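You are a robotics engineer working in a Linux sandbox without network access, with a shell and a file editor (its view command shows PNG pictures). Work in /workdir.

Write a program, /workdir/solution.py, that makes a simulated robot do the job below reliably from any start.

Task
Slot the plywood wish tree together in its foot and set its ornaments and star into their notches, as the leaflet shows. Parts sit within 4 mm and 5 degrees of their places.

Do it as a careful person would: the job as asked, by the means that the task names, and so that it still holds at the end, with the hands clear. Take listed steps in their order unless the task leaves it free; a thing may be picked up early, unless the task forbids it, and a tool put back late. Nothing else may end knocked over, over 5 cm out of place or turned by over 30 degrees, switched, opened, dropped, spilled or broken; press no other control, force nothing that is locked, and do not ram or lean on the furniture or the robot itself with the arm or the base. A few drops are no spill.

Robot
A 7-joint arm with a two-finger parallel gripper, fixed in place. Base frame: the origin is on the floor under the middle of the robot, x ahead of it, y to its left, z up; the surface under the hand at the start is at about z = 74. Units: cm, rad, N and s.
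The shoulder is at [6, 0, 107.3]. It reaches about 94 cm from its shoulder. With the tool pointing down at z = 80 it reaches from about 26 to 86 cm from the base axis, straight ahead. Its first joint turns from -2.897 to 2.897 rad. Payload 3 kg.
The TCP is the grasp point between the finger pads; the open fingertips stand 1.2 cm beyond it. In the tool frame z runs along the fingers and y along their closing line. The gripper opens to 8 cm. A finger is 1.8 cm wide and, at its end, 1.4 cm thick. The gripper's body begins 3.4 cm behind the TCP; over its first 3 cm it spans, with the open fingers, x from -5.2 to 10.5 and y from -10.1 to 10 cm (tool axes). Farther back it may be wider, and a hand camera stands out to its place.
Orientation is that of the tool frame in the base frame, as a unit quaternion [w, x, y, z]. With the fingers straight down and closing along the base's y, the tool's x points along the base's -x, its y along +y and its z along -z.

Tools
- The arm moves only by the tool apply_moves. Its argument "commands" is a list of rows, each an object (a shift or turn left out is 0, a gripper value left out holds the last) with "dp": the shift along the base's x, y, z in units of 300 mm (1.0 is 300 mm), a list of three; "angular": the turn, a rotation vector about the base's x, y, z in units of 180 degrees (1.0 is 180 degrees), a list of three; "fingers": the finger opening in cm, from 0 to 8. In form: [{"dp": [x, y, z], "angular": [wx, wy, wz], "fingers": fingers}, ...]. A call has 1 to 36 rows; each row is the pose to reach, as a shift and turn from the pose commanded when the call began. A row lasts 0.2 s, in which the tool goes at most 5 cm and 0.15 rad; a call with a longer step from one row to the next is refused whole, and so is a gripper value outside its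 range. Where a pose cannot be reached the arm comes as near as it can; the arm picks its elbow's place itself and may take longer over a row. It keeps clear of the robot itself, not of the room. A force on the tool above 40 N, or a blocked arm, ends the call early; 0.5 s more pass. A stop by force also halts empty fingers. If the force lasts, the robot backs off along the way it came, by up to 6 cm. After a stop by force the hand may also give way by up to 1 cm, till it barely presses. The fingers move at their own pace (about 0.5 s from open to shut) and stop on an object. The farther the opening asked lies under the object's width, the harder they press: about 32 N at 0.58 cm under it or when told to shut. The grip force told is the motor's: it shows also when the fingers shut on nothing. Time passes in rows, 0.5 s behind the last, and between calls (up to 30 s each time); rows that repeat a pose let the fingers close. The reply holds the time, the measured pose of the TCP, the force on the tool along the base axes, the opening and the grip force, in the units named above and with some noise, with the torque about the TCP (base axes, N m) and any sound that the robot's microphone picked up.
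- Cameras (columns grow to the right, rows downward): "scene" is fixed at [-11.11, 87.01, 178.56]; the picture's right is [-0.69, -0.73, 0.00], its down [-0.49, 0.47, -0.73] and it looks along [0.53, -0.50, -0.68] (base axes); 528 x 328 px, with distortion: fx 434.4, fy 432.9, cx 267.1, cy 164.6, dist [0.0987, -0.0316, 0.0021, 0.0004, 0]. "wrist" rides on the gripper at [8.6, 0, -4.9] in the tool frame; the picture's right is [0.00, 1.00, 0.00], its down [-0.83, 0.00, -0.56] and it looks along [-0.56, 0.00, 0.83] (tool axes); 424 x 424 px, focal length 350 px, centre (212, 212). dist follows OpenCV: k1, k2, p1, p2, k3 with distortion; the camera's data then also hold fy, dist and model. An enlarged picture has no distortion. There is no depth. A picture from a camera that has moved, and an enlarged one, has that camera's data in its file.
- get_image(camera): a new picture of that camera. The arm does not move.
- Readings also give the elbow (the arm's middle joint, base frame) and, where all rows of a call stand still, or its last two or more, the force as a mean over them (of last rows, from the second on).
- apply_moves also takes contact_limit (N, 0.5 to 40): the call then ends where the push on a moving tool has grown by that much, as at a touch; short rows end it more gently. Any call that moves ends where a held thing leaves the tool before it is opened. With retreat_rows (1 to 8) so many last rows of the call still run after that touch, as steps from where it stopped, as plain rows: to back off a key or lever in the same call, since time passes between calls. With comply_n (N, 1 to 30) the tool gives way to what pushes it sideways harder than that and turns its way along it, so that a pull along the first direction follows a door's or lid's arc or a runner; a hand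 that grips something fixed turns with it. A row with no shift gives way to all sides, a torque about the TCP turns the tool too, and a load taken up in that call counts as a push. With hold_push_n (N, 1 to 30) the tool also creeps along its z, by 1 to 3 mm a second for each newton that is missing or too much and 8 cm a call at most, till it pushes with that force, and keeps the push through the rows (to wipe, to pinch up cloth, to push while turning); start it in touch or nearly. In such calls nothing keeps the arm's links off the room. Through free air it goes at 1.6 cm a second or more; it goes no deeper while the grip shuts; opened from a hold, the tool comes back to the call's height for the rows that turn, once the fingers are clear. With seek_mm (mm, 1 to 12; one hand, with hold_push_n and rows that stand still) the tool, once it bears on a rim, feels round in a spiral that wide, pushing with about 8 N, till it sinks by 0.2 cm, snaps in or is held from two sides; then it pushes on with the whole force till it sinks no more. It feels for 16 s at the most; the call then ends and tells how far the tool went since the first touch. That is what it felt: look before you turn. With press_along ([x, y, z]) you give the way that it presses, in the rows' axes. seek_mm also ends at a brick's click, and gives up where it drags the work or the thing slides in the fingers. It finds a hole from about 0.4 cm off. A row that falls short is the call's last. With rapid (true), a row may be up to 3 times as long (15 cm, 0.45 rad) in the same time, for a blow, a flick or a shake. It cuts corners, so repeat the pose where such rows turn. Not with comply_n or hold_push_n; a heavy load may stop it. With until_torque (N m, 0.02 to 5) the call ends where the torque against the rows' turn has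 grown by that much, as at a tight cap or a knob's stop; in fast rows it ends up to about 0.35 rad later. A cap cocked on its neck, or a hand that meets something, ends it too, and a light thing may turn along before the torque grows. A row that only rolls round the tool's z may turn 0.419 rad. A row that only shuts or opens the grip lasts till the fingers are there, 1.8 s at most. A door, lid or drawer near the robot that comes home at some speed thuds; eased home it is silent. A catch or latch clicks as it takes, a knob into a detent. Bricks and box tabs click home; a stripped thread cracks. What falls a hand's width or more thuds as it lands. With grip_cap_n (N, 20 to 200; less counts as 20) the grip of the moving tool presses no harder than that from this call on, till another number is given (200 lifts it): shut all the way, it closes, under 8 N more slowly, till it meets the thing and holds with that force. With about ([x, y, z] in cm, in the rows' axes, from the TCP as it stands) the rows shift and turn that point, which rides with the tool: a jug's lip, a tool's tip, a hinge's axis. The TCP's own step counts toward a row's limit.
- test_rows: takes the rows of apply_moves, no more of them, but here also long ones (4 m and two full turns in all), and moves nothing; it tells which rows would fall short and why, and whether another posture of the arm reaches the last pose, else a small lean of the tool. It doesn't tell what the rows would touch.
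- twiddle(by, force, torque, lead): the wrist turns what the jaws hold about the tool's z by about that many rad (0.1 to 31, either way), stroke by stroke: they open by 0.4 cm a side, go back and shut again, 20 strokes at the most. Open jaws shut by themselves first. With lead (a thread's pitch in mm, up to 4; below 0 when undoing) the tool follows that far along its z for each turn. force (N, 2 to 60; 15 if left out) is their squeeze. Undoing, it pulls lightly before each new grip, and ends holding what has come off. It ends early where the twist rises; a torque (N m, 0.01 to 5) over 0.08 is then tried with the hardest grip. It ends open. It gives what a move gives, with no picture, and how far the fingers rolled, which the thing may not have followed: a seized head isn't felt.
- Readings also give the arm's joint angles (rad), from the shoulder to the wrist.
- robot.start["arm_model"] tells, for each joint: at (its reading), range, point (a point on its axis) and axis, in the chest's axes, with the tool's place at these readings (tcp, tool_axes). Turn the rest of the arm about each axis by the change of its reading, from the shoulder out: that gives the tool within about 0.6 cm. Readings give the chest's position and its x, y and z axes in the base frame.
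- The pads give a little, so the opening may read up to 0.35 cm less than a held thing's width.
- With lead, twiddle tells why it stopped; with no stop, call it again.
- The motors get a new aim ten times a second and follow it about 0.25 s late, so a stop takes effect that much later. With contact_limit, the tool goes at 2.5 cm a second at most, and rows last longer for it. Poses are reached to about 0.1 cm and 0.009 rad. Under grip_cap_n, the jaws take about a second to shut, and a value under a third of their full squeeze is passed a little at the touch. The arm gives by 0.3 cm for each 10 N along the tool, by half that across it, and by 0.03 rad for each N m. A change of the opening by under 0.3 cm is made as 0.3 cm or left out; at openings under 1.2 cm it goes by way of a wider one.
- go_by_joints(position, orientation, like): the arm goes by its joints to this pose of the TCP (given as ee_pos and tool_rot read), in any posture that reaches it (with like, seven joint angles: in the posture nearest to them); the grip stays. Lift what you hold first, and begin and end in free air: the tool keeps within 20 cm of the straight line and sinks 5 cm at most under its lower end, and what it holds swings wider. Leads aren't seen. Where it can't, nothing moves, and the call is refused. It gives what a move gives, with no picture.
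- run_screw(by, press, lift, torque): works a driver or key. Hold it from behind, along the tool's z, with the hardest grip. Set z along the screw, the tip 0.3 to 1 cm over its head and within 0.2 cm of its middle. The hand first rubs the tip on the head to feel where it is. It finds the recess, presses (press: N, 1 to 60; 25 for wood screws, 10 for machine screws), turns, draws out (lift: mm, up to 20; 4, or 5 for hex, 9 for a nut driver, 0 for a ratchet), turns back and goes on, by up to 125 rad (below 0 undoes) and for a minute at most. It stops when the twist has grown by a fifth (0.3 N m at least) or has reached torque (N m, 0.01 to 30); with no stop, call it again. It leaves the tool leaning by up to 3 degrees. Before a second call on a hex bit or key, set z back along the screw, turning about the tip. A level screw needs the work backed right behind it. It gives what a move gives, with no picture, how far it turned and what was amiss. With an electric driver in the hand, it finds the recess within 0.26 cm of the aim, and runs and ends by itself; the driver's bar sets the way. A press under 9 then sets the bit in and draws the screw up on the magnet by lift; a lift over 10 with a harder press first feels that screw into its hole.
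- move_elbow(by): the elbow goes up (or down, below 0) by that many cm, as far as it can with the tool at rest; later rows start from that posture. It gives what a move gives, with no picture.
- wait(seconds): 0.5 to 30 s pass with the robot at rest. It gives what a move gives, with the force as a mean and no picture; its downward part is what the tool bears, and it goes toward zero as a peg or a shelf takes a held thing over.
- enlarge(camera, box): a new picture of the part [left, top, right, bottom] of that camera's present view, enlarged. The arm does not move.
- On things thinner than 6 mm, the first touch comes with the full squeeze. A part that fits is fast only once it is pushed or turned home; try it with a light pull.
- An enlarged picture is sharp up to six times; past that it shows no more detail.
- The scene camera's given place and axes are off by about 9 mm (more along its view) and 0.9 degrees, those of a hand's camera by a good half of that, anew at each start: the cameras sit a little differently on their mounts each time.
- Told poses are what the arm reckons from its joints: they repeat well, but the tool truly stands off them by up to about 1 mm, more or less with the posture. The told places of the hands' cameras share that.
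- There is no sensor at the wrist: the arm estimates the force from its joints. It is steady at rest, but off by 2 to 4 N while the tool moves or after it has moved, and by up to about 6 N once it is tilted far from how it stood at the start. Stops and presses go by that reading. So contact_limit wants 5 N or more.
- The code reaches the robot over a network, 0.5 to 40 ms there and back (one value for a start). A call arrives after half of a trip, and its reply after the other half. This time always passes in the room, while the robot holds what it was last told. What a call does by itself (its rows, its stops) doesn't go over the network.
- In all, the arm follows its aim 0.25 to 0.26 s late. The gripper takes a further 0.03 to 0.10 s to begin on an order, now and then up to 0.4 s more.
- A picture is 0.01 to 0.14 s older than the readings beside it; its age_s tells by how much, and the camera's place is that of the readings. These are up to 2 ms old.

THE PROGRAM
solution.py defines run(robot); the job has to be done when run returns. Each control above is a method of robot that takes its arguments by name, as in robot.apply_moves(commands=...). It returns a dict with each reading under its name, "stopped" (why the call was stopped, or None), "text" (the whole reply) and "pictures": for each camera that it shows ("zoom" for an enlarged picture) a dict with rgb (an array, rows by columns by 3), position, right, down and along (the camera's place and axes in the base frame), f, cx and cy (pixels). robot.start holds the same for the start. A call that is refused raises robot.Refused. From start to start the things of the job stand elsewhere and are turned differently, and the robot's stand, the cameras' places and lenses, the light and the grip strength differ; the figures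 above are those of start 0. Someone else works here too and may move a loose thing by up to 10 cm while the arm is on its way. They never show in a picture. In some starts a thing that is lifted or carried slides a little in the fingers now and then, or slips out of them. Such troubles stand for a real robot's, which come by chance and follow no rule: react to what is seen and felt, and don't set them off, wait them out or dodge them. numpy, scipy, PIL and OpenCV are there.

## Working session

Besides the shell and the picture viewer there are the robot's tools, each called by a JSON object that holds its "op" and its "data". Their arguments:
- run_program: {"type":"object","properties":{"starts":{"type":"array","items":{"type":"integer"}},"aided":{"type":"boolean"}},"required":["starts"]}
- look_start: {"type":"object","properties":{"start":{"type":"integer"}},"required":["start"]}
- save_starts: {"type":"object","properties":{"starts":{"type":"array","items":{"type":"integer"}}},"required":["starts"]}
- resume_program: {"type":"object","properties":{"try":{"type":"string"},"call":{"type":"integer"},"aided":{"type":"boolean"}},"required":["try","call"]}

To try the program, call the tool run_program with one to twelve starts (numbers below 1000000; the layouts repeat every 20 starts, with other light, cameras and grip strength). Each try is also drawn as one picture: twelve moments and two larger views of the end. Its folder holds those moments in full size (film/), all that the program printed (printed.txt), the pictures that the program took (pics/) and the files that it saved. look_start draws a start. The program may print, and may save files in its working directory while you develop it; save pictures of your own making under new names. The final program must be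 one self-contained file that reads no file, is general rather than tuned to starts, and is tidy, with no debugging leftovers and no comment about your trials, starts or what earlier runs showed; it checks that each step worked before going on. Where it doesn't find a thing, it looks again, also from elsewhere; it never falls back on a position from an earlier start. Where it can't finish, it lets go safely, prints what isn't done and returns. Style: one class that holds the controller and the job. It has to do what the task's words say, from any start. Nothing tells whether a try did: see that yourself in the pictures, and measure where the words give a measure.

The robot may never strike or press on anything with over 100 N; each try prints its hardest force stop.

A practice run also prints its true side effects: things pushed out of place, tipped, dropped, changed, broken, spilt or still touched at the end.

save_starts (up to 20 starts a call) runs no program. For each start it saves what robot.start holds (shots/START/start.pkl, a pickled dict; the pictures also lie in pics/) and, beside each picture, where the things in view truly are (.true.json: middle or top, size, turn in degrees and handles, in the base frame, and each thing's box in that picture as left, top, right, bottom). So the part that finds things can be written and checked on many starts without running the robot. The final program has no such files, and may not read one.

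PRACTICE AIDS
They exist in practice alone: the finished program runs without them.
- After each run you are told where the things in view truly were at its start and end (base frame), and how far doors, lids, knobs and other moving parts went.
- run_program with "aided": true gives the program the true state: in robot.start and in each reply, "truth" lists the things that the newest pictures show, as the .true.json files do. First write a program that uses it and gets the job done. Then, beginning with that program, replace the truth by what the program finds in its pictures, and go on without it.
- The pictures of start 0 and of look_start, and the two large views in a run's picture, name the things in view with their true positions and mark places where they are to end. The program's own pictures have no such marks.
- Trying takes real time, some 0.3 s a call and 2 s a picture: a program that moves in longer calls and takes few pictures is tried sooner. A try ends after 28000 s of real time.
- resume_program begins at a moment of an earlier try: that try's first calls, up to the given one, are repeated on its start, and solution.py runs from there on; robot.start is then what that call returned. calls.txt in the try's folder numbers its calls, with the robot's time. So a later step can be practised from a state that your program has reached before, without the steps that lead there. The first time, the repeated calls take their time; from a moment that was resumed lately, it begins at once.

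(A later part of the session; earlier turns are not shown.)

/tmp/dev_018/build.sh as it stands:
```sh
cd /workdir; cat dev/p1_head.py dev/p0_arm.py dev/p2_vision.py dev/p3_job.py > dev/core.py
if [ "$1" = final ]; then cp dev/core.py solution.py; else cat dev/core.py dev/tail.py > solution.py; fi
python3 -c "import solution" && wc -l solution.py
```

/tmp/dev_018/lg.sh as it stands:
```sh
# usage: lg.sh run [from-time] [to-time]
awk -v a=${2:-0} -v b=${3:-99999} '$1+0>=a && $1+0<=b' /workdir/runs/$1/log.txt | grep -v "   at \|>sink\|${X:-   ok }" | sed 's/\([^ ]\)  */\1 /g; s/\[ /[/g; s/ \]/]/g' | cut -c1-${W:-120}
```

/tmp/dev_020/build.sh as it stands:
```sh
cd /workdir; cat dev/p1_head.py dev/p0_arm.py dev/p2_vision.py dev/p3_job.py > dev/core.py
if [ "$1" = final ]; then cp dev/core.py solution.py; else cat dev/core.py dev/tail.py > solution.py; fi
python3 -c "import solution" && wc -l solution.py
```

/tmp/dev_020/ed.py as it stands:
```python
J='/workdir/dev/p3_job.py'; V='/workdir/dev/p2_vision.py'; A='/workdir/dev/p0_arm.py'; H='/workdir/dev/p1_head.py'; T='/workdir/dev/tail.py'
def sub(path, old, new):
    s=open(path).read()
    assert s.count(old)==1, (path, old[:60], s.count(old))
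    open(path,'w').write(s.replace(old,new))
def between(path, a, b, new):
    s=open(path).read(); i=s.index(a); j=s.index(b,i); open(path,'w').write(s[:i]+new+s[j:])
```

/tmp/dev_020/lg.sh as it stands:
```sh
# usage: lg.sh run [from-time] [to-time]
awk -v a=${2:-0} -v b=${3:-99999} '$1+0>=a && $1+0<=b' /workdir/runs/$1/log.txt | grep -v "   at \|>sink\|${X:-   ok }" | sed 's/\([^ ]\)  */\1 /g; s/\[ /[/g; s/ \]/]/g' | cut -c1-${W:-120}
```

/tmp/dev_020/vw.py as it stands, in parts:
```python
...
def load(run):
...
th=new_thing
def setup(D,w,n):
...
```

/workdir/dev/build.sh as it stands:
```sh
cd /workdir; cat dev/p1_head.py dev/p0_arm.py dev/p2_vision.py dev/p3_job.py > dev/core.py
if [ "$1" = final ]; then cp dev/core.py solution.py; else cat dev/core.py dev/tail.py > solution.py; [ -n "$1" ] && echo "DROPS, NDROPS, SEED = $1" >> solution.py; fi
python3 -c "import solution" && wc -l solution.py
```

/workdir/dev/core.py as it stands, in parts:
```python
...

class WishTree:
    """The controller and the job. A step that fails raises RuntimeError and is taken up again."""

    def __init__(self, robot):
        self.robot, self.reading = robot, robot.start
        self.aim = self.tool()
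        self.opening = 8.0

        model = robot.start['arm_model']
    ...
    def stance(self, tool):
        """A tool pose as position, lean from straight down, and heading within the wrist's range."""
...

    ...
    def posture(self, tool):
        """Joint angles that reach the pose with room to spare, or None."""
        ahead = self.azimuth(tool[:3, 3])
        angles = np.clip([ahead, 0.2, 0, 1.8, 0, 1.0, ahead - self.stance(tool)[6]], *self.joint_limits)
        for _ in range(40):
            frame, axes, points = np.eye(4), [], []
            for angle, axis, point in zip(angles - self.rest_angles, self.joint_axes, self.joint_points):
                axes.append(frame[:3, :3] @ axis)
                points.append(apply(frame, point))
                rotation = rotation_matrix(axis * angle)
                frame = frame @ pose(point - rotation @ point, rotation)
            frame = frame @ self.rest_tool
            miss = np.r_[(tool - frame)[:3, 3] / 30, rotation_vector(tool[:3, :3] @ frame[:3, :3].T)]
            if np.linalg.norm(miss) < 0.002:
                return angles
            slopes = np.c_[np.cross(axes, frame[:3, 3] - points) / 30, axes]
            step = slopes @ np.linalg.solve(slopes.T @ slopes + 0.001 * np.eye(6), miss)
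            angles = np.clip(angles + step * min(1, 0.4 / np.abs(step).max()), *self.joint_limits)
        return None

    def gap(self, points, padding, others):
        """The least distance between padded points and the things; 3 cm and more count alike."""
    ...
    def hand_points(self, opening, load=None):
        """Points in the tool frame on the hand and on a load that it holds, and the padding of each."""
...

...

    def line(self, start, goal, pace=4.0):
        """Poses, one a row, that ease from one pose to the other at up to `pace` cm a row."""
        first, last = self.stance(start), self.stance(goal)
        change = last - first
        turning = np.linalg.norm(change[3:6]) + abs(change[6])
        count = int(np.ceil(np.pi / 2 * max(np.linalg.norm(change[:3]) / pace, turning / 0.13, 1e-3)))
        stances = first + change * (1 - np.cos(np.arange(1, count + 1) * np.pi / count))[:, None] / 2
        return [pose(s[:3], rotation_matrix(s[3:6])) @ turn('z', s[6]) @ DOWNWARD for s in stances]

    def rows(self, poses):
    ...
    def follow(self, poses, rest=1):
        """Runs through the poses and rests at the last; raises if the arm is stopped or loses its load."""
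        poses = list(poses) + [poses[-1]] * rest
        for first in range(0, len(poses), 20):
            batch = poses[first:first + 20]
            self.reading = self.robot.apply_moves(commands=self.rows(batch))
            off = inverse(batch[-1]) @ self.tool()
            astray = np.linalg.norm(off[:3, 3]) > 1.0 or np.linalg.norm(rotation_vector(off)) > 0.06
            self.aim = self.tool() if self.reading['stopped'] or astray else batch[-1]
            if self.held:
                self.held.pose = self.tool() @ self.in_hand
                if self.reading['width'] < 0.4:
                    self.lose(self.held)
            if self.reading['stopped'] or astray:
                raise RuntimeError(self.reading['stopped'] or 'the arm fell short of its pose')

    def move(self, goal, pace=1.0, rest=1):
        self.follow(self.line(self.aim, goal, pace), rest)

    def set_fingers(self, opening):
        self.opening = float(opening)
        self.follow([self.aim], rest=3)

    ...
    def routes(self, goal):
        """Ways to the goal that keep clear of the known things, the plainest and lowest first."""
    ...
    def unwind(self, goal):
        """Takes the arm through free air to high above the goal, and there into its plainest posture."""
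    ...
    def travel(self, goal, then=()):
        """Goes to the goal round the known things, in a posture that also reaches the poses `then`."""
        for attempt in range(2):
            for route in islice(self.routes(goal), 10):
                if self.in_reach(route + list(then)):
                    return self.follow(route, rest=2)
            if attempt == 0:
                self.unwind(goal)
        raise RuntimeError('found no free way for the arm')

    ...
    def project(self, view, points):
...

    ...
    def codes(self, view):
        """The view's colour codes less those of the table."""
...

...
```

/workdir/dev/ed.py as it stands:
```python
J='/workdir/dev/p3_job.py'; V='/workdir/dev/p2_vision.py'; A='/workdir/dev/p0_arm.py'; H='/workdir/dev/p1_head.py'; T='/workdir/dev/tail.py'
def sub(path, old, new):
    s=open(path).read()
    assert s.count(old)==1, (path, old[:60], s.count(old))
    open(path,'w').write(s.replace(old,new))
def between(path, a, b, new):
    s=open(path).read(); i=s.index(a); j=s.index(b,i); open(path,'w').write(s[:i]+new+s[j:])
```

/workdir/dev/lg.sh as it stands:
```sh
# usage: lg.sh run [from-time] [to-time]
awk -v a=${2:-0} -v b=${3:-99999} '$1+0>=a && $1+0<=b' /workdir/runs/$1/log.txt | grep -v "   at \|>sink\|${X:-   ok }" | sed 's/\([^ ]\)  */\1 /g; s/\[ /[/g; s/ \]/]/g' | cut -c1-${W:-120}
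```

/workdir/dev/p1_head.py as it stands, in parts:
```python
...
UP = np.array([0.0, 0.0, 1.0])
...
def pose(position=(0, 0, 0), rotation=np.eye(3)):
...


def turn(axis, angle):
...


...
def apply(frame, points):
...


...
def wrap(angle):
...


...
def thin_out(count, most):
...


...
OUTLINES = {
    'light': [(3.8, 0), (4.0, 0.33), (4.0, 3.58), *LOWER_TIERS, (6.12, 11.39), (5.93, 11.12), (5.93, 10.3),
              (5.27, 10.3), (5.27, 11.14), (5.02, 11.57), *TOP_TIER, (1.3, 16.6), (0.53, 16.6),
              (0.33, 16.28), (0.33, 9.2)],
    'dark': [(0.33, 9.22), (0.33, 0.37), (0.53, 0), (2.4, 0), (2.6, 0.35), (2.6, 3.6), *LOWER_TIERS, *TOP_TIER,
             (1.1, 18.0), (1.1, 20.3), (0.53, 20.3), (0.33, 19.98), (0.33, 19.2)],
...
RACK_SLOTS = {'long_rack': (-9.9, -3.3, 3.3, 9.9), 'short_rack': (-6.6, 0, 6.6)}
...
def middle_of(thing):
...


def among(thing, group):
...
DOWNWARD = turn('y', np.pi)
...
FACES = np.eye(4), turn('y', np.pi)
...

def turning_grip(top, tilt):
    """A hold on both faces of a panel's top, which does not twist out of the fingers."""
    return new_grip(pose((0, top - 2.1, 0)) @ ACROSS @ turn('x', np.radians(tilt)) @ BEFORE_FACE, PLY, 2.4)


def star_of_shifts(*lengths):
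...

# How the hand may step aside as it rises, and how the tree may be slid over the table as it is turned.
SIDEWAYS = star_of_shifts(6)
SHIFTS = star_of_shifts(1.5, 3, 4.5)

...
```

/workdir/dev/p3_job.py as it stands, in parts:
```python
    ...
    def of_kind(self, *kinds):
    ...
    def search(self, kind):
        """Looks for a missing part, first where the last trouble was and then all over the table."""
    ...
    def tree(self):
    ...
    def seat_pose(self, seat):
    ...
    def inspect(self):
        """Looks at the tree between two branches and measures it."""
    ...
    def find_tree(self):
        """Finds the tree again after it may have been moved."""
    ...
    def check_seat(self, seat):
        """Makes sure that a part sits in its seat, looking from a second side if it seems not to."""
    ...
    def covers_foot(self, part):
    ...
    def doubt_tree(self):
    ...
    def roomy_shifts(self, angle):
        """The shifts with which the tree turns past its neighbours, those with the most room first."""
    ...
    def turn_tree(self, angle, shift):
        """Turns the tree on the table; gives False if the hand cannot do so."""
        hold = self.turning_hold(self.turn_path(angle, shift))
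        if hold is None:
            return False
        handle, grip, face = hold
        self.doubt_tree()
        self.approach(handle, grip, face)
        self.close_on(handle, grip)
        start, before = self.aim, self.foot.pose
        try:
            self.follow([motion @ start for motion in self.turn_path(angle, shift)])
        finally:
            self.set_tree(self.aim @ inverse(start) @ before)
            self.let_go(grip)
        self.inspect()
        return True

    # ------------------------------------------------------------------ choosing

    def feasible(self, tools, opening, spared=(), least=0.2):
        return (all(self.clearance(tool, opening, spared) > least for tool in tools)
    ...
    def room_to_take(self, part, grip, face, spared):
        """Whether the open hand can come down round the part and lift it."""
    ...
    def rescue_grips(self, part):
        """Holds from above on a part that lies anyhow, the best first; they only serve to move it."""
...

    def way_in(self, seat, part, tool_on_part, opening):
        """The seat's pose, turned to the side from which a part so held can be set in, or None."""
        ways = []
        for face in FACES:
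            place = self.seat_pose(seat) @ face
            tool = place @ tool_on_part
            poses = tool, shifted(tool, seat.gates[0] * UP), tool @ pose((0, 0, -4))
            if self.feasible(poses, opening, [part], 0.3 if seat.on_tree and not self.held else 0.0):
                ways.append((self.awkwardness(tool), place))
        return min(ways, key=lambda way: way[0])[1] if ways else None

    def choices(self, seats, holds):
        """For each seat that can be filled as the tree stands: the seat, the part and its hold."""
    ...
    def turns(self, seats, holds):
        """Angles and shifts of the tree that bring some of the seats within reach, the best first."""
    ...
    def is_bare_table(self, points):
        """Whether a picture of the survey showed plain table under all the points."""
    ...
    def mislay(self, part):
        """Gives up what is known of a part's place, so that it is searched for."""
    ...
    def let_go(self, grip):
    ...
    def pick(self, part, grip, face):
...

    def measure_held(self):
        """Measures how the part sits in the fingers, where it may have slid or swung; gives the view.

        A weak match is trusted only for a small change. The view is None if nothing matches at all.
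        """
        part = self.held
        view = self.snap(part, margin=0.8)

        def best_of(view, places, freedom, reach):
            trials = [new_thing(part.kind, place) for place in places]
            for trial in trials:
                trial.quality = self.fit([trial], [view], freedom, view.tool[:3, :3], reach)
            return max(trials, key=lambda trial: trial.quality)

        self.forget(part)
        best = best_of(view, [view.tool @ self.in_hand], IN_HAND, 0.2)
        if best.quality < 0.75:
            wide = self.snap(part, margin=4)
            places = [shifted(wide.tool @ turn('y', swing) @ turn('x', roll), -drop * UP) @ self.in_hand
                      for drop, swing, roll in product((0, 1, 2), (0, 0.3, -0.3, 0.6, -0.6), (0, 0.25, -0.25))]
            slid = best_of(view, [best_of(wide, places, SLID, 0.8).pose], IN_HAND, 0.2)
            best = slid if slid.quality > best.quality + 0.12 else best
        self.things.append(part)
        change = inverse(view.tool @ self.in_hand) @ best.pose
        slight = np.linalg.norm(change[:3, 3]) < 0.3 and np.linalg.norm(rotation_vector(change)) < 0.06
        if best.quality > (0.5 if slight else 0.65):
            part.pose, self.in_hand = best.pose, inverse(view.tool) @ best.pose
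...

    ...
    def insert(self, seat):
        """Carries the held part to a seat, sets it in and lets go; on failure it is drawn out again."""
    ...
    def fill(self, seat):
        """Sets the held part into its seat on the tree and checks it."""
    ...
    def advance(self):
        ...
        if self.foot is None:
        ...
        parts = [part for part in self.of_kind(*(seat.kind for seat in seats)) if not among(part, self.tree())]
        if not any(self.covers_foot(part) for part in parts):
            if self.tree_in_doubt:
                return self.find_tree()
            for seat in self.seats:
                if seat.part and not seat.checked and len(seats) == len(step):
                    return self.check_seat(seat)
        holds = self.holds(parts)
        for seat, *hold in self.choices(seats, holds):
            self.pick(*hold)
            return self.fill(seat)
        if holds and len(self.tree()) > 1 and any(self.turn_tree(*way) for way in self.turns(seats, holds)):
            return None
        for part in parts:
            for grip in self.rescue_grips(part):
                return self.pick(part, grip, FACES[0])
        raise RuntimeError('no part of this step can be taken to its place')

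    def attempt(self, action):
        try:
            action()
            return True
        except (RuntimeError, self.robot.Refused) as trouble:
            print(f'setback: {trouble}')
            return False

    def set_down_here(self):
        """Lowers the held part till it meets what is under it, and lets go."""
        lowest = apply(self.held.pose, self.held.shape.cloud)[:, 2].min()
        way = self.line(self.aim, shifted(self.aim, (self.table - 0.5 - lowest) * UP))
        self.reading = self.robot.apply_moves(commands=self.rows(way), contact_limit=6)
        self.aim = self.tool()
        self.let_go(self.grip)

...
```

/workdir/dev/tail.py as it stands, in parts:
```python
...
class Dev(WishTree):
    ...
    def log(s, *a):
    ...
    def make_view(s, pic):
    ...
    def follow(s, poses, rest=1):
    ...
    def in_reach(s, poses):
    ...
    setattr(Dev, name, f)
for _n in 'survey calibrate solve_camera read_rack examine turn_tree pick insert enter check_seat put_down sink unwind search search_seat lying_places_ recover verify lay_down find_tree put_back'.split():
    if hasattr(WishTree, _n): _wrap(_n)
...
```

View /workdir/dev/m.png

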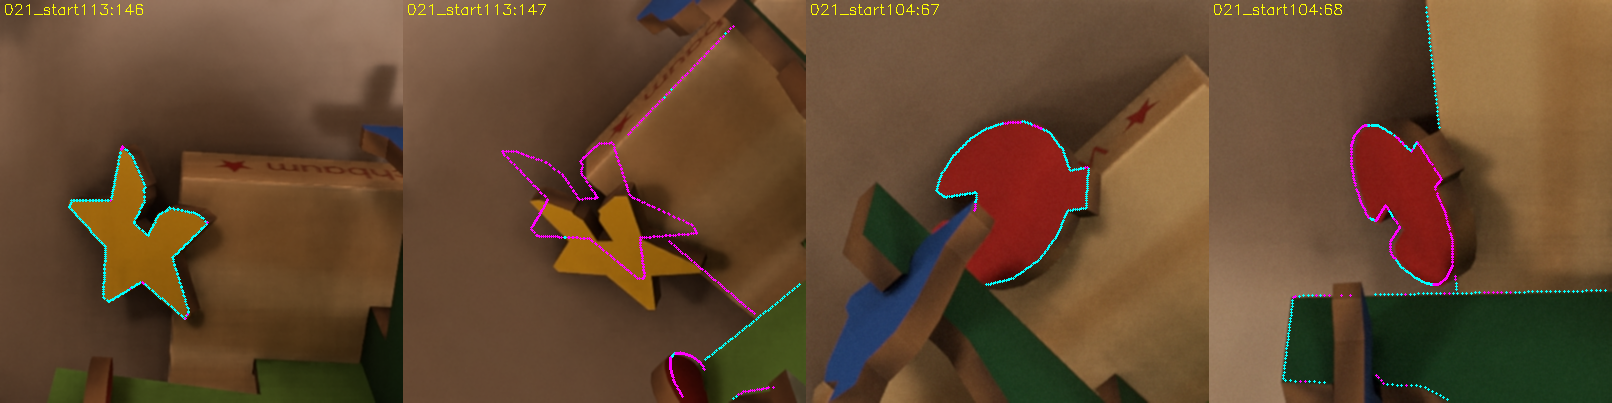

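```bash
cd /workdir; cat > /tmp/e.py <<'E'
from ed import *
sub(A,'''            if np.linalg.norm(miss) < 0.002:
                return angles
''','''            if np.linalg.norm(miss) < 0.002:
                return angles if angles[5] > 0.2 else None  # A straight wrist flips over.
''')
sub(A,'''    def line(self, start, goal, pace=4.0):
        """Poses, one a row, that ease from one pose to the other at up to `pace` cm a row."""
        first, last = self.stance(start), self.stance(goal)
        change = last - first
''','''    def line(self, start, goal, pace=4.0, short=False):
        """Poses, one a row, that ease from one pose to the other at up to `pace` cm a row.

        The hand turns within the wrist's range or, if so told, the short way round.
        """
        first = self.stance(start)
        change = self.stance(goal) - first
        if short:
            change[6] = wrap(change[6])
''')
sub(A,"self.follow(self.line(self.aim, goal, pace), rest)","self.follow(self.line(self.aim, goal, pace, short=True), rest)")
sub(J,"(self.table - 0.5 - lowest) * UP))\n        self.reading = self.robot.apply_moves(commands=self.rows(way), contact_limit=6)\n        self.aim = self.tool()\n","(self.table - 0.5 - lowest) * UP))\n        self.feel(way, contact_limit=6)\n")
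sub(A,'''    def set_fingers(self''','''    def feel(self, poses, **control):
        """Runs through the poses under one of the robot's force controls, and stays where that ends."""
        self.reading = self.robot.apply_moves(commands=self.rows(poses), **control)
        self.aim = self.tool()

    def set_fingers(self''')
between(A,'        for attempt in range(2):\n            for route in islice(self.routes(goal), 10)',"        raise RuntimeError('found no free way",'''        for attempt in range(3):
            if attempt:
                self.unwind(goal)
            route = next((way for way in islice(self.routes(goal), 10) if self.in_reach(way + list(then))), None)
            if route:
                try:
                    return self.follow(route, rest=2)
                except FellShort:
                    continue
''')
sub(A,'''            if self.reading['stopped'] or astray:
                raise RuntimeError(self.reading['stopped'] or 'the arm fell short of its pose')
''','''            if self.reading['stopped']:
                raise RuntimeError(self.reading['stopped'])
            if astray:
                raise FellShort('the arm fell short of its pose')
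''')
sub(A,'''class WishTree:''','''class FellShort(RuntimeError):
    """The arm could not follow a path in the posture that it had."""


class WishTree:''')
sub(H,"SIDEWAYS = star_of_shifts(6)","SIDEWAYS = star_of_shifts(6)\nPULLS = star_of_shifts(5)[1:]")
sub(H,"# How the hand may step aside as it rises, and how the tree may be slid over the table as it is turned.","# How the hand may step aside as it rises, a fallen part be drawn out, and the tree be slid as it is turned.")
sub(J,'''    def way_in(self''','''    def drags(self, part):
        """Ways to draw a fallen part into the open: a pose of the shut fingertips on its face, and the pull."""
        shape, others = part.shape, [thing for thing in self.things if thing is not part]
        cloud = apply(part.pose, shape.cloud[::3])

        def merit(pull):
            rooms = [self.gap(cloud + share * pull, np.zeros(len(cloud)), others) for share in (0.15, 0.4, 0.7, 1)]
            return sum(rooms) + 10 * min(0, *rooms) + 3 * self.is_bare_table(cloud + pull)

        inner = shape.inner[thin_out(len(shape.inner), 14)]
        spots = apply(part.pose, np.c_[inner, np.full(len(inner), np.copysign(shape.half, part.pose[2, 2]))])
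        tips = self.hand_points(0)[0]
        tips = tips[tips[:, 2] > 1.1]
        hands = []
        for (lean, roll), heading in product(LEANS, np.arange(12) * np.pi / 6):
            axes = turn('z', heading) @ turn('y', lean) @ turn('x', roll) @ DOWNWARD
            points = apply(axes, tips)
            lowest = points[points[:, 2] < points[:, 2].min() + 0.02].mean(0)
            hands.append(shifted(axes, 0.4 * UP - lowest))
        for pull in sorted(PULLS, key=merit, reverse=True)[:3]:
            for spot in sorted(spots, key=lambda spot: np.linalg.norm(spot - middle_of(part) - pull / 10)):
                for tool in (shifted(hand, spot) for hand in hands if spot[2] < self.table + 5.5):
                    poses = tool, tool @ pose((0, 0, -4)), shifted(tool, pull / 2), shifted(tool, pull)
                    if self.feasible(poses, 0, [part], 0.15):
                        yield tool, pull

    def way_in(self''')
sub(H,'''def turning_grip(top, tilt):''','''# How the hand may lean from straight down, about its y and x, to press on a fallen part.
LEANS = (0, 0), (0.35, 0), (-0.35, 0), (0, 0.35), (0, -0.35), (-0.7, 0), (-0.35, 0.3), (-0.35, -0.3), (-1.0, 0)


def turning_grip(top, tilt):''')
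sub(J,'''    def measure_held(self):''','''    def drag(self, part, tool, pull):
        """Presses lightly on a part with the shut fingertips and draws it over the table."""
        self.tried_grips.append(tool)
        self.opening = 0.0
        self.travel(tool @ pose((0, 0, -4)), then=[tool, shifted(tool, pull)])
        self.move(tool, pace=0.6)
        self.doubt_tree()
        part.pose = shifted(part.pose, pull / 2)
        self.mislay(part)
        self.feel([tool] * 8 + self.line(tool, shifted(tool, pull), pace=0.4, short=True),
                  hold_push_n=6, press_along=(-UP).tolist())
        self.move(shifted(self.aim, UP - 3 * self.aim[:3, 2]))

    def free(self, part):
        """Lifts or draws a part out of a place from which it cannot be set in; gives False if neither can be done."""
        grip = next(self.rescue_grips(part), None)
        handled = sum(np.linalg.norm(tool[:3, 3] - middle_of(part)) < part.shape.radius for tool in self.tried_grips)
        drag = next(self.drags(part), None) if grip is None or handled % 3 == 2 else None
        if drag:
            self.drag(part, *drag)
        elif grip:
            self.pick(part, grip, FACES[0])
        return bool(drag or grip)

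    def measure_held(self):''')
between(J,'        if not any(self.covers_foot',"    def attempt(self",'''        if not any(self.covers_foot(part) for part in parts):
            if self.tree_in_doubt:
                self.find_tree()
            for seat in self.seats:
                if seat.part and not seat.checked and len(seats) == len(step):
                    self.check_seat(seat)
        if seats:
            self.set_one(seats, parts)

    def set_one(self, seats, parts):
        """Sets one of the parts into one of the seats, or clears the way for that."""
        holds = self.holds(parts)
        takeable = [hold[0] for hold in holds if self.room_to_take(*hold, [hold[0]])]
        if any(self.free(part) for part in parts if not part.stand and not among(part, takeable)):
            return
        for seat, *hold in self.choices(seats, holds):
            self.pick(*hold)
            return self.fill(seat)
        turnable = len(self.tree()) > 1
        if holds and turnable and any(self.turn_tree(*way) for way in self.turns(seats, holds)):
            return
        if any(self.free(part) for part in parts):
            return
        if not (turnable and any(self.turn_tree(angle, shift) for angle in (0.8, -0.8)
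                                 for shift in self.roomy_shifts(angle))):
            raise RuntimeError('no part of this step can be taken to its place')

''')
sub(J,'''            self.let_go(grip)
        self.inspect()
        return True''','''            self.let_go(grip)
        for part in self.of_kind(*OUTLINES):
            near = np.linalg.norm((middle_of(part) - before[:3, 3])[:2]) < 13 + part.shape.radius
            if near and not part.stand and not among(part, self.tree()):
                self.mislay(part)
        self.inspect()
        return True''')
sub(T,"unwind search","drag unwind search")
E
PYTHONPATH=dev python3 /tmp/e.py; sh dev/build.sh; cat > dev/state.py <<'E'
import sys,time; sys.path.insert(0,'/workdir/dev')
from vw import *
def state(run):
    D,w=load(run); v,_=setup(D,w,len(D['views'])-1); w.things=[th(*t) for t in D['things']]; w.foot=w.of_kind('foot')[0]
    w.overview=[w.make_view(e['pic']) for e in D['views'][:12] if e['pic']['position'][2]>115]
    for s in w.seats:
        for t in w.of_kind(s.kind):
            if np.linalg.norm((w.seat_pose(s)-t.pose)[:3,3])<.3: s.part=t
    for t in w.things:
        if t.kind in OUTLINES and t.pose[2,1]>.98 and not among(t,w.tree()): t.stand=min(w.of_kind('holder',*RACK_SLOTS),key=lambda r:np.linalg.norm((r.pose-t.pose)[:2,3]))
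    return w
if __name__=='__main__':
  for run in sys.argv[1:]:
    w=state(run); print(run,'foot',w.foot.pose[:3,3])
    for p in w.of_kind(*OUTLINES):
        if not p.stand and not among(p,w.tree()):
            t=time.time(); g=next(w.rescue_grips(p),None); t1=time.time(); d=next(w.drags(p),None)
            print(p.kind,middle_of(p),'n',p.pose[:3,2],'holds',len(w.holds([p])),'rescue',g and g.width,'%.1fs'%(t1-t),'drag',d and (d[0][:3,3],d[0][:3,2],d[1]),'%.1fs'%(time.time()-t1))
E
python3 dev/state.py 021_start104 021_start113
```

```text
1740 solution.py
021_start104 foot [42.59 67.19 75.13]
ball [45.61 59.91 75.87] n [ 0.49 -0.66  0.57] holds 0 rescue None 0.8s drag (array([44.21, 59.88, 78.48]), array([-0.3 ,  0.33, -0.9 ]), array([ 3.54, -3.54,  0.  ])) 3.3s
021_start113 foot [73.27 20.49 74.94]
star [73.76 11.04 76.08] n [ 0.33 -0.5   0.8 ] holds 0 rescue None 1.1s drag (array([74.09, 10.3 , 77.82]), array([ 0.  ,  0.64, -0.76]), array([-0., -5.,  0.])) 2.0s
```

```bash
cd /workdir; sh dev/build.sh "['bell','ball','parcel','star'], 3, 1"; cat > dev/story.py <<'E'
import sys,re,glob
for f in sorted(sum((glob.glob(f'/workdir/runs/{p}*/log.txt') for p in sys.argv[1:]),[])):
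    out=[];blocked=0
    for l in open(f):
        t=l.split()
        if len(t)<2: continue
        if t[1]=='>pick': out.append(t[2][:3]+t[3][1:])
        if t[1]=='>put_down': out.append('PD')
        if t[1]=='FORCED': out.append('F')
        if t[1]=='>drag': out.append('DRAG@'+t[0])
        if t[1]=='>turn_tree': out.append('T')
        if t[1]=='>unwind': out.append('U')
        if t[1]=='>examine': out.append('x')
        if t[1]=='!!': out.append('slip' if 'slipped' in l else '[%s %s]'%(t[0],' '.join(t[3:9])))
        if t[1]=='>enter': blocked=0
        if t[1]=='<sink': blocked+=1
        if t[1]=='<enter' and blocked>5: out.append('(%d)'%blocked)
        if t[1]=='<enter' and float(t[2])<0.5: out.append('OK|')
    print(f.split('/')[-2][-3:],' '.join(out))
E
```

```text
1741 solution.py
```

{"op": "run_program", "data": {"starts": [120,121,122,123,124,125]}}

```text
start 120: the program ran to its end; ended at 1589 s after 1090 calls; force stops 3, the hardest at 40 N; side effects: none; picture: runs/022_start120/film.png
truly, at the start (base frame, cm): tree foot middle [67.9, 20.8, 75.3], turned -4.0 degrees; light green tree panel middle [62.6, 51.1, 83.1], turned -70.0 degrees; dark green tree panel middle [64.0, -5.6, 84.9], turned -69.0 degrees; ball ornament middle [39.8, 40.1, 76.9], turned -52.0 degrees; bell ornament middle [43.9, 34.9, 76.9], turned -52.0 degrees; parcel ornament middle [48.0, 29.7, 76.9], turned -52.0 degrees; parcel ornament middle [52.8, 17.6, 76.9], turned -95.0 degrees; star ornament middle [52.2, 11.0, 77.4], turned -95.0 degrees; ball ornament middle [51.6, 4.5, 76.9], turned -95.0 degrees; bell ornament middle [50.9, -2.1, 76.9], turned -95.0 degrees; ornament holder middle [43.9, 34.9, 74.8], turned -52.0 degrees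; ornament holder middle [51.9, 7.7, 74.8], turned -95.0 degrees; panel holder middle [62.6, 51.1, 75.2], turned -70.0 degrees
truly, at the end (base frame, cm): tree foot middle [66.1, 20.9, 75.3], turned -177.0 degrees; light green tree panel middle [66.2, 20.9, 83.3], turned -177.0 degrees; dark green tree panel middle [66.1, 20.9, 85.1], turned 93.0 degrees; ball ornament middle [56.9, 20.4, 80.5], turned -87.0 degrees; bell ornament middle [66.6, 11.7, 80.5], turned -177.0 degrees; parcel ornament middle [47.4, 29.6, 75.9], turned -53.0 degrees; parcel ornament middle [52.7, 17.8, 76.9], turned -97.0 degrees; star ornament middle [51.9, 11.0, 77.4], turned -97.0 degrees; ball ornament middle [75.3, 21.4, 80.5], turned 93.0 degrees; bell ornament middle [65.8, 30.1, 80.5], turned 2.0 degrees
setback: the bell slipped out of the fingers
setback: stopped in row 1: the force on the tool passed its limit at 40 N (the readings are from after the stop); the commanded pose is now the measured one
setback: the ball slipped out of the fingers
setback: the ball slipped out of the fingers
setback: the bell slipped out of the fingers
setback: the bell slipped out of the fingers
setback: stopped in row 5: the force on the tool passed its limit at 40 N (the readings are from after the stop); the commanded pose is now the measured one
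setback: the parcel slipped out of the fingers
setback: a parcel is not to be found
setback: a parcel is not to be found
setback: a parcel is not to be found
setback: a parcel is not to be found
setback: a parcel is not to be found
not done: light (not checked), dark (not checked), bell (not checked), bell (not checked), ball (not checked), ball (not checked), parcel (not set), parcel (not set), star (not set)
filled li da be be ba ba -- -- --

start 121: the program ran to its end; ended at 297 s after 246 calls; force stops 0; side effects: none; picture: runs/022_start121/film.png
truly, at the start (base frame, cm): tree foot middle [52.7, 23.5, 75.3], turned 82.0 degrees; light green tree panel middle [72.8, 51.0, 83.1], turned -116.0 degrees; dark green tree panel middle [65.9, 8.3, 84.9], turned -88.0 degrees; ball ornament middle [59.7, 56.3, 76.9], turned -94.0 degrees; bell ornament middle [59.3, 49.8, 76.9], turned -94.0 degrees; parcel ornament middle [58.9, 43.2, 76.9], turned -94.0 degrees; parcel ornament middle [55.1, 9.3, 76.9], turned -99.0 degrees; star ornament middle [54.1, 2.8, 77.4], turned -99.0 degrees; ball ornament middle [53.0, -3.8, 76.9], turned -99.0 degrees; bell ornament middle [52.0, -10.3, 76.9], turned -99.0 degrees; ornament holder middle [53.6, -0.5, 74.8], turned -99.0 degrees; panel holder middle [65.9, 8.3, 75.2], turned -88.0 degrees
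truly, at the end (base frame, cm): tree foot middle [52.7, 23.5, 75.3], turned 82.0 degrees; light green tree panel middle [72.8, 51.0, 83.1], turned -116.0 degrees; dark green tree panel middle [65.9, 8.3, 84.9], turned -88.0 degrees; ball ornament middle [59.7, 56.3, 76.9], turned -94.0 degrees; bell ornament middle [59.3, 49.8, 76.9], turned -94.0 degrees; parcel ornament middle [58.9, 43.2, 76.9], turned -94.0 degrees; parcel ornament middle [55.1, 9.3, 76.9], turned -99.0 degrees; star ornament middle [54.1, 2.8, 77.4], turned -99.0 degrees; ball ornament middle [53.0, -3.8, 76.9], turned -99.0 degrees; bell ornament middle [52.0, -10.3, 76.9], turned -99.0 degrees
setback: found no place to look from
setback: found no place to look from
setback: found no place to look from
setback: found no place to look from
setback: found no place to look from
setback: found no place to look from
setback: found no place to look from
not done: light (not set), dark (not set), bell (not set), bell (not set), ball (not set), ball (not set), parcel (not set), parcel (not set), star (not set)
filled -- -- -- -- -- -- -- -- --

start 122: the program ran to its end; ended at 1056 s after 791 calls; force stops 0; side effects: none; picture: runs/022_start122/film.png
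truly, at the start (base frame, cm): tree foot middle [71.5, 15.3, 75.3], turned 56.0 degrees; light green tree panel middle [68.4, 39.2, 83.1], turned -78.0 degrees; dark green tree panel middle [69.1, -4.6, 84.9], turned -128.0 degrees; ball ornament middle [50.9, 39.3, 76.9], turned -78.0 degrees; bell ornament middle [52.2, 32.8, 76.9], turned -78.0 degrees; parcel ornament middle [53.5, 26.3, 76.9], turned -78.0 degrees; parcel ornament middle [54.0, 12.5, 76.9], turned -89.0 degrees; star ornament middle [54.0, 5.9, 77.4], turned -89.0 degrees; ball ornament middle [54.1, -0.7, 76.9], turned -89.0 degrees; bell ornament middle [54.2, -7.3, 76.9], turned -89.0 degrees; ornament holder middle [54.1, 2.6, 74.8], turned -89.0 degrees; panel holder middle [69.1, -4.6, 75.2], turned -128.0 degrees
truly, at the end (base frame, cm): tree foot middle [71.5, 15.8, 75.3], turned -60.0 degrees; light green tree panel middle [71.4, 15.8, 83.3], turned 120.0 degrees; dark green tree panel middle [71.5, 15.8, 85.2], turned -150.0 degrees; ball ornament middle [66.8, 23.7, 80.5], turned 30.0 degrees; bell ornament middle [63.5, 11.2, 80.5], turned 121.0 degrees; parcel ornament middle [40.6, 23.6, 74.3], turned -77.0 degrees; parcel ornament middle [53.9, 12.5, 76.9], turned -90.0 degrees; star ornament middle [54.0, 5.9, 77.4], turned -90.0 degrees; bell ornament middle [79.5, 20.4, 80.5], turned -60.0 degrees
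setback: the bell slipped out of the fingers
setback: the parcel slipped out of the fingers
setback: a parcel is not to be found
setback: it found no way there; nothing moved
setback: it found no way there; nothing moved
setback: it found no way there; nothing moved
setback: it found no way there; nothing moved
not done: light (not checked), dark (not checked), bell (not checked), bell (not checked), ball (not checked), ball (not checked), parcel (not set), parcel (not set), star (not set)
filled li da be be ba ba -- -- --

start 123: the program ran to its end; ended at 852 s after 718 calls; force stops 0; side effects: none; picture: runs/022_start123/film.png
truly, at the start (base frame, cm): tree foot middle [70.3, 11.6, 75.3], turned -179.0 degrees; light green tree panel middle [65.8, 37.7, 83.1], turned -87.0 degrees; dark green tree panel middle [66.6, -11.5, 84.9], turned -93.0 degrees; ball ornament middle [55.8, 47.7, 76.9], turned -120.0 degrees; bell ornament middle [52.5, 42.0, 76.9], turned -120.0 degrees; parcel ornament middle [49.2, 36.3, 76.9], turned -120.0 degrees; parcel ornament middle [53.1, 18.6, 76.9], turned -101.0 degrees; star ornament middle [51.8, 12.1, 77.4], turned -101.0 degrees; ball ornament middle [50.5, 5.6, 76.9], turned -101.0 degrees; bell ornament middle [49.2, -0.8, 76.9], turned -101.0 degrees; ornament holder middle [52.5, 42.0, 74.8], turned -120.0 degrees; ornament holder middle [51.2, 8.9, 74.8], turned -101.0 degrees; panel holder middle [65.8, 37.7, 75.2], turned -87.0 degrees
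truly, at the end (base frame, cm): tree foot middle [67.2, 11.8, 75.3], turned 109.0 degrees; light green tree panel middle [67.2, 11.8, 83.3], turned -71.0 degrees; dark green tree panel middle [67.3, 11.8, 85.1], turned -162.0 degrees; ball ornament middle [55.8, 47.7, 76.9], turned -120.0 degrees; bell ornament middle [69.1, 18.4, 78.8], turned 130.0 degrees; parcel ornament middle [49.2, 36.3, 76.9], turned -120.0 degrees; parcel ornament middle [53.1, 18.6, 76.9], turned -101.0 degrees; star ornament middle [51.8, 12.1, 77.4], turned -101.0 degrees; ball ornament middle [50.5, 5.6, 76.9], turned -101.0 degrees; bell ornament middle [58.5, 9.0, 80.5], turned 107.0 degrees
setback: the bell slipped out of the fingers
setback: a bell is not to be found
setback: a bell is not to be found
setback: a bell is not to be found
setback: a bell is not to be found
setback: a bell is not to be found
setback: a bell is not to be found
not done: light (not checked), dark (not checked), bell (not set), bell (not checked), ball (not set), ball (not set), parcel (not set), parcel (not set), star (not set)
filled li da -- be -- -- -- -- --

start 124: the program ran to its end; ended at 1359 s after 986 calls; force stops 1, the hardest at 40 N; side effects: none; picture: runs/022_start124/film.png
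truly, at the start (base frame, cm): tree foot middle [42.1, 67.0, 75.3], turned 37.0 degrees; light green tree panel middle [29.0, 85.0, 83.1], turned -56.0 degrees; dark green tree panel middle [57.6, 44.8, 84.9], turned -50.0 degrees; ball ornament middle [12.8, 67.3, 76.9], turned -41.0 degrees; bell ornament middle [17.8, 63.0, 76.9], turned -41.0 degrees; parcel ornament middle [22.8, 58.7, 76.9], turned -41.0 degrees; parcel ornament middle [35.7, 42.9, 76.9], turned -64.0 degrees; star ornament middle [38.6, 37.0, 77.4], turned -64.0 degrees; ball ornament middle [41.4, 31.0, 76.9], turned -64.0 degrees; bell ornament middle [44.3, 25.1, 76.9], turned -64.0 degrees; ornament holder middle [40.0, 34.0, 74.8], turned -64.0 degrees
truly, at the end (base frame, cm): tree foot middle [41.2, 67.6, 75.3], turned -73.0 degrees; light green tree panel middle [41.1, 67.6, 83.3], turned -73.0 degrees; dark green tree panel middle [41.1, 67.6, 85.1], turned -162.0 degrees; ball ornament middle [38.5, 76.4, 80.5], turned 17.0 degrees; parcel ornament middle [22.8, 58.7, 76.9], turned -41.0 degrees; parcel ornament middle [40.3, 52.4, 74.3], turned 46.0 degrees; star ornament middle [38.6, 37.0, 77.4], turned -64.0 degrees; ball ornament middle [43.8, 58.8, 80.5], turned 19.0 degrees; bell ornament middle [32.3, 64.8, 80.5], turned 108.0 degrees
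setback: the bell slipped out of the fingers
setback: the ball slipped out of the fingers
setback: the ball slipped out of the fingers
setback: the fingers did not close on the bell as they should
setback: the parcel slipped out of the fingers
setback: the parcel is not where it was
setback: a parcel is not to be found
setback: a parcel is not to be found
setback: a parcel is not to be found
setback: found no place to look from
not done: light (not checked), dark (not checked), bell (not checked), bell (not checked), ball (not checked), ball (not checked), parcel (not set), parcel (not set), star (not set)
filled li da be be ba ba -- -- --

start 125: the program ran to its end; ended at 1450 s after 1077 calls; force stops 0; side effects: none; picture: runs/022_start125/film.png
truly, at the start (base frame, cm): tree foot middle [71.7, 12.2, 75.3], turned 150.0 degrees; light green tree panel middle [72.1, 40.8, 83.1], turned -101.0 degrees; dark green tree panel middle [69.9, -17.5, 84.9], turned -124.0 degrees; ball ornament middle [51.1, 36.5, 76.9], turned -97.0 degrees; bell ornament middle [50.3, 29.9, 76.9], turned -97.0 degrees; parcel ornament middle [49.4, 23.4, 76.9], turned -97.0 degrees; parcel ornament middle [51.5, 11.8, 76.9], turned -88.0 degrees; star ornament middle [51.7, 5.2, 77.4], turned -88.0 degrees; ball ornament middle [51.9, -1.4, 76.9], turned -88.0 degrees; bell ornament middle [52.2, -8.0, 76.9], turned -88.0 degrees; ornament holder middle [51.8, 1.9, 74.8], turned -88.0 degrees
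truly, at the end (base frame, cm): tree foot middle [72.0, 11.8, 75.3], turned 47.0 degrees; light green tree panel middle [72.0, 11.8, 83.3], turned -134.0 degrees; dark green tree panel middle [71.9, 11.8, 85.1], turned 136.0 degrees; ball ornament middle [78.3, 18.4, 80.5], turned 136.0 degrees; bell ornament middle [65.3, 18.2, 80.5], turned 47.0 degrees; parcel ornament middle [54.9, 15.2, 75.2], turned 7.0 degrees; parcel ornament middle [51.5, 11.8, 76.9], turned -88.0 degrees; star ornament middle [51.7, 5.2, 77.4], turned -88.0 degrees; ball ornament middle [65.6, 5.2, 80.5], turned 136.0 degrees
setback: stopped in row 9: the held thing left the tool; the commanded pose is now the measured one
setback: the light slipped out of the fingers
setback: the light slipped out of the fingers
setback: the ball slipped out of the fingers
setback: the ball slipped out of the fingers
setback: the parcel slipped out of the fingers
setback: a parcel is not to be found
setback: a parcel is not to be found
setback: a parcel is not to be found
setback: a parcel is not to be found
setback: a parcel is not to be found
not done: light (not checked), dark (not checked), bell (not checked), bell (not checked), ball (not checked), ball (not checked), parcel (not set), parcel (not set), star (not set)
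filled li da be be ba ba -- -- --
```

```bash
cd /workdir; python3 dev/story.py 022
```

```text
120 lig7.5/10 OK| dar2.2/-0 OK| bel0.8/18 F slip x DRAG@255 x bel0.8/18 [329 stopped in row 1: the force] bel0.8/18 OK| T bal1.0/18 F slip x DRAG@465 x DRAG@502 x DRAG@540 x bal4.2/116 PD x bal1.0/18 slip x bal1.0/18 OK| T bel4.2/64 slip x bal4.2/50 OK| bel4.2/64 PD slip x T bel0.8/50 [964 stopped in row 5: the force] bel0.8/50 OK| par3.4/18 F slip x x x [1173 a parcel is not to be] x x U [1279 a parcel is not to be] x x [1377 a parcel is not to be] x x U [1480 a parcel is not to be] x x x [1586 a parcel is not to be]
121 [44 found no place to look from] [85 found no place to look from] [127 found no place to look from] [169 found no place to look from] [210 found no place to look from] [251 found no place to look from] [293 found no place to look from]
122 lig7.5/10 OK| dar2.2/-0 OK| bel0.8/18 F slip x bel4.2/114 PD x bel0.8/18 OK| bal1.0/18 OK| T bel0.8/50 OK| T bal1.0/18 OK| par3.4/25 F slip x x U [752 a parcel is not to be] U x U x U x U
123 lig7.5/10 OK| dar2.2/-0 OK| bel0.8/18 F slip x bel0.8/18 OK| T U [430 a bell is not to be] U [514 a bell is not to be] U [597 a bell is not to be] U [681 a bell is not to be] U [766 a bell is not to be] U [850 a bell is not to be]
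124 lig7.5/45 OK| dar2.2/10 OK| bel0.8/18 F slip x bel0.8/18 OK| bal1.0/18 slip x bal1.0/18 slip x bal0.6/-0 PD x bal1.0/18 OK| T T T T T x DRAG@578 x bel0.8/90 [629 the fingers did not close on] x bel0.8/50 OK| T bal4.2/50 OK| par3.4/25 F slip x par4.3/90 PD x par3.4/50 [984 the parcel is not where it] x DRAG@1015 x [1120 a parcel is not to be] [1200 a parcel is not to be] [1277 a parcel is not to be] x [1356 found no place to look from]
125 lig7.5/10 [69 stopped in row 9: the held] PD slip x lig7.5/20 slip x lig7.5/28 OK| dar2.2/-0 OK| bel0.8/18 OK| bal1.0/18 OK| T bel0.8/18 OK| bal1.0/18 F slip x bal0.6/-180 PD x bal4.2/179 PD x bal4.2/50 slip x bal4.2/90 PD x bal4.2/50 OK| par3.4/25 F slip x x x U [925 a parcel is not to be] x x x U [1063 a parcel is not to be] x x U [1188 a parcel is not to be] x x x x U [1339 a parcel is not to be] x U [1449 a parcel is not to be]
```

```bash
cd /workdir; W=130 sh dev/lg.sh 022_start121 0 45; for r in 120 124; do grep -B4 "limit at 40" runs/022_start$r/log.txt | grep -v "!!" | sed 's/  */ /g' | cut -c1-150; done; echo; awk '$1>=60 && $1<=140' runs/022_start125/log.txt | sed 's/  */ /g' | cut -c1-150 | grep -v "detect\|rack\|holder" | head -40
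```

```text
   0 >survey
   9 detect foot v2 0.98 [52.25 23.5 75.77]
  25 detect leaflet v3 0.90 [91.4 16.35 87.21]
  25 detect leaflet v7 0.91 [91.1 16.2 87.24]
  25 detect light v3 0.67 [71.98 51.23 75.37]
  25 detect light v5 0.78 [72.24 51.33 75.41]
  25 detect dark v3 0.82 [66.09 8.53 74.89]
  25 detect dark v7 0.81 [65.83 8.67 74.87]
  25 >calibrate foot
  34 fit foot v10 1.00 [52.49 23.28 75.52] d0.28 r0.2
  34 fit foot v10 0.91 [52.49 23.28 75.52] d0.28 r0.2
  39 fit foot v11 1.00 [52.56 23.63 75.69] d0.39 r0.2
  39 fit foot v11 0.91 [52.56 23.63 75.69] d0.39 r0.2
  44 fit foot v12 0.97 [52.36 23.71 75.53] d0.27 r0.6
  44 fit foot v12 0.89 [52.35 23.71 75.53] d0.27 r0.6
  44 !! calibrate found no place to look from
  44 >survey
 324 fit bell v62 1.00 [50.8 -2.04 74.59] d0.17 r2.5
 325 at [52.02 -2.17 82.3 ] e [-0.06 -0.02 -0.27] [-2 -2 2] F [1.0, 0.2, 0.1] w 2.24 
 326 at [51.45 -2.12 80.65] e [-0.08 -0.02 -0.21] [-2 -2 2] F [-0.6, -1.0, 0.6] w 2.24 
 328 at [51.15 -2.1 79.47] e [-0.09 -0.06 -0.25] [-2 -2 2] F [1.1, 0.2, 3.7] w 2.24 
 329 at [51.36 -2.13 79.81] e [ 0.12 -0.09 0.09] [ 0 -8 2] F [-0.1, 0.3, -0.1] w 0.68 stopped in row 1: the force on the tool passed its limit at 40 N
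--
 960 at [39.27 16.08 78.56] e [-0.03 -0.04 0.03] [ 3 -5 2] F [0.3, 0.8, -2.8] w 1.76 q [ 0.07 0.26 0.46 2.73 -2.07 0.7 -0.32] 
 960 ok bell v140 1.00 [46.17 13.99 74.24] d0.22 r0.1
 961 at [40. 16.02 77.87] e [-0.04 -0.03 0.03] [ 2 -1 -1] F [-1.2, 0.2, -2.6] w 1.76 
 963 at [41.09 15.62 76.5 ] e [-0.05 -0.07 0.04] [ 2 -1 0] F [0.5, 0.7, -1.3] w 1.76 
 964 at [41.72 15.56 75.52] e [-0.2 0.06 0.28] [ 2 -1 0] F [-0.8, 1.1, -2.5] w 1.76 stopped in row 5: the force on the tool passed its limit at 40 N (

 61 at [71.27 40.86 92.85] e [ 0.03 -0.03 -0.02] [0 3 3] F [-0.7, -0.3, 1.0] w 8.0 q [-2.09 -0.92 2.44 1.28 0.5 1. 0.54] 
 61 ok light v18 0.99 [72.04 40.67 74.81] d0.17 r0.1
 63 at [71.47 40.82 91.99] e [-0.01 0.05 0.01] [1 5 3] F [-0.5, 0.1, 2.2] w 8.0 
 64 at [71.76 40.7 90.24] e [-0.02 -0.02 0.03] [1 5 3] F [-0.3, 0.0, 1.8] w 8.0 
 66 at [72. 40.67 89.05] e [-0.01 -0.03 0.02] [1 5 3] F [-0.2, -0.7, 1.7] w 8.0 
 67 at [72.01 40.69 89.07] e [ 0. -0.01 0.04] [1 5 3] F [0.0, -0.5, 1.8] w 7.49 
 69 at [72.08 40.75 92. ] e [0.07 0.05 0.47] [ 5 -5 1] F [-0.6, -1.1, 2.1] w 3.71 q [-2.1 -0.96 2.43 1.25 0.53 0.99 0.52] stopped in row 9: the held t
 69 !! pick stopped in row 9: the held thing left the tool; the commanded pose is now the measured one
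 69 >put_down
 69 >insert light
 71 at [72.02 40.91 92.66] e [0.01 0.22 0.39] [ 0 -1 8] F [1.4, -0.5, 2.5] w 0.0 stopped in row 2: the held thing left the tool; the commanded pose is
 71 !! insert the light slipped out of the fingers
 71 >search 
 74 at [ 63.27 35.65 105.64] e [ 0.01 0.05 -0.06] [2 2 0] F [-0.6, -1.0, 0.7] w 0.0 q [-2.06 -0.63 2.41 1.34 0.39 1.48 -0.21] 
 76 at [ 63.27 35.66 105.64] e [ 0.01 0.06 -0.06] [2 2 0] F [-0.5, -0.9, 0.5] w 8.0 
 76 >examine light
 80 at [ 55.79 36.61 104.46] e [0.01 0. 0.01] [2 4 4] F [-0.2, -0.5, 1.5] w 8.0 q [-1.61 -0.24 2.21 2. 0.16 0.81 0.27] 
 83 at [ 58.65 51.03 104.4 ] e [ 0.04 0.03 -0.05] [-1 2 4] F [-0.6, -1.7, 0.9] w 8.0 q [-1.74 -0.81 2.23 1.26 0.43 1.29 1.21] 
 83 ok light v20 0.98 [72.08 40.86 74.8 ] d0.03 r0.2
 83 fit light v20 0.15 [67.5 39.99 79.05] d0.76 r5.7
 83 ok light v20 0.98 [72.08 40.86 74.8 ] d0.05 r0.2
 83 >pick light w7.5/20 
 88 at [70.62 41.13 92.72] e [-0.02 0.01 -0.05] [5 0 1] F [-0.8, -1.0, 1.6] w 8.0 q [-1.96 -0.89 2.38 1.46 0.45 0.76 0.6 ] 
 88 ok light v22 0.98 [72.06 40.82 74.81] d0.04 r0.2
 89 at [70.92 41.01 91.8 ] e [-0.03 -0.02 -0.04] [ 6 1 -1] F [-1.3, -0.4, 2.5] w 8.0 
 91 at [71.51 40.92 90.15] e [-0.04 0.01 0. ] [ 4 3 -1] F [-0.9, -0.4, 2.7] w 8.0 
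 92 at [72.02 40.82 89.02] e [ 0.03 -0.01 0. ] [ 4 3 -1] F [-1.3, -0.9, 3.0] w 8.0 
 94 at [72.01 40.84 89.01] e [ 0.02 0.01 -0.01] [4 1 0] F [-1.2, -0.7, 5.5] w 7.49 
 96 at [71.94 40.82 91.21] e [-0.05 -0.01 -0.31] [ 0 -2 0] F [-0.6, -1.4, 1.6] w 0.0 q [-2. -0.94 2.38 1.41 0.47 0.76 0.58] stopped in row 6: the held
 96 !! pick the light slipped out of the fingers
 96 >search 
 99 at [ 63.2 35.49 105.69] e [-0.01 0. -0.01] [ 5 5 -3] F [-0.1, -0.9, 1.0] w 0.0 q [-2.08 -0.62 2.43 1.35 0.38 1.47 -0.2 ] 
 101 at [ 63.2 35.49 105.68] e [-0.01 0. -0.02] [ 5 5 -3] F [-0.1, -0.8, 0.9] w 8.0 
 101 >examine light
 105 at [ 55.64 37.09 104.48] e [-0.02 0.01 0.02] [ 9 1 -4] F [0.3, -0.1, 0.3] w 8.0 q [-1.63 -0.23 2.24 2. 0.15 0.81 0.33] 
 109 at [ 58.95 51.44 104.41] e [ 0.01 0.06 -0.05] [ 5 -3 -4] F [-0.1, -1.0, 1.2] w 8.0 q [-1.76 -0.82 2.25 1.22 0.43 1.3 1.26] 
 109 ok light v24 0.98 [72.11 40.81 74.78] d0.03 r0.2
 109 ok light v24 0.99 [72.11 40.8 74.79] d0.04 r0.1
 109 ok light v24 0.98 [72.11 40.81 74.78] d0.05 r0.1
 109 >pick light w7.5/28 
```

```bash
cd /workdir; cat > dev/crops.py <<'E'
import sys; sys.path.insert(0,'/workdir/dev')
from vw import *
def views_of(run,p,n0):
    D,w=load(run)
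    for n in range(n0,len(D['views'])):
        v,_=setup(D,w,n); px=w.project(v,np.array([p]))[0]
        if (px>15).all() and (px<409).all(): yield D,w,n,v,px
def after_last_slip(run):
    n=0;last=0
    import re
    for l in open(f'/workdir/runs/{run}/log.txt'):
        m=re.search(r' v(\d+) ',l)
        if m: n=max(n,int(m[1]))
        if 'slipped' in l or 'DRAG' in l or '>drag' in l: last=n
    return last+1
if __name__=='__main__':
    rows=[]
    for a in sys.argv[1:]:
        run,*p=a.split(','); p=[float(x) for x in p]; ims=[]
        for D,w,n,v,px in views_of(run,p,after_last_slip(run)):
            r=int(5.5*v.f/np.linalg.norm(v.camera[:3,3]-p))
            im=cv2.getRectSubPix(v.rgb,(2*r,2*r),tuple(px.astype(float))).astype('u1'); im=np.ascontiguousarray(cv2.resize(im,(200,200),interpolation=cv2.INTER_CUBIC)[...,::-1])
            c=cv2.blur(w.codes(v).astype('f4'),(3,3))[int(px[1]),int(px[0])]
            cv2.putText(im,'%s:%d'%(run[-3:],n),(3,14),0,.5,(0,255,255),1); cv2.putText(im,'%.2f %.2f %.2f'%tuple(c),(3,194),0,.5,(0,255,255),1); ims.append(im)
            if len(ims)==7: break
        rows.append(np.hstack(ims+[np.zeros((200,200,3),'u1')]*(7-len(ims))))
    cv2.imwrite('/workdir/dev/m.png',np.vstack(rows))
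E
python3 dev/crops.py 022_start120,47.4,29.6,75.9 022_start122,40.6,23.6,74.3 022_start124,40.3,52.4,74.3 022_start125,54.9,15.2,75.2 022_start123,69.1,18.4,78.8
```

```text
(no output)
```

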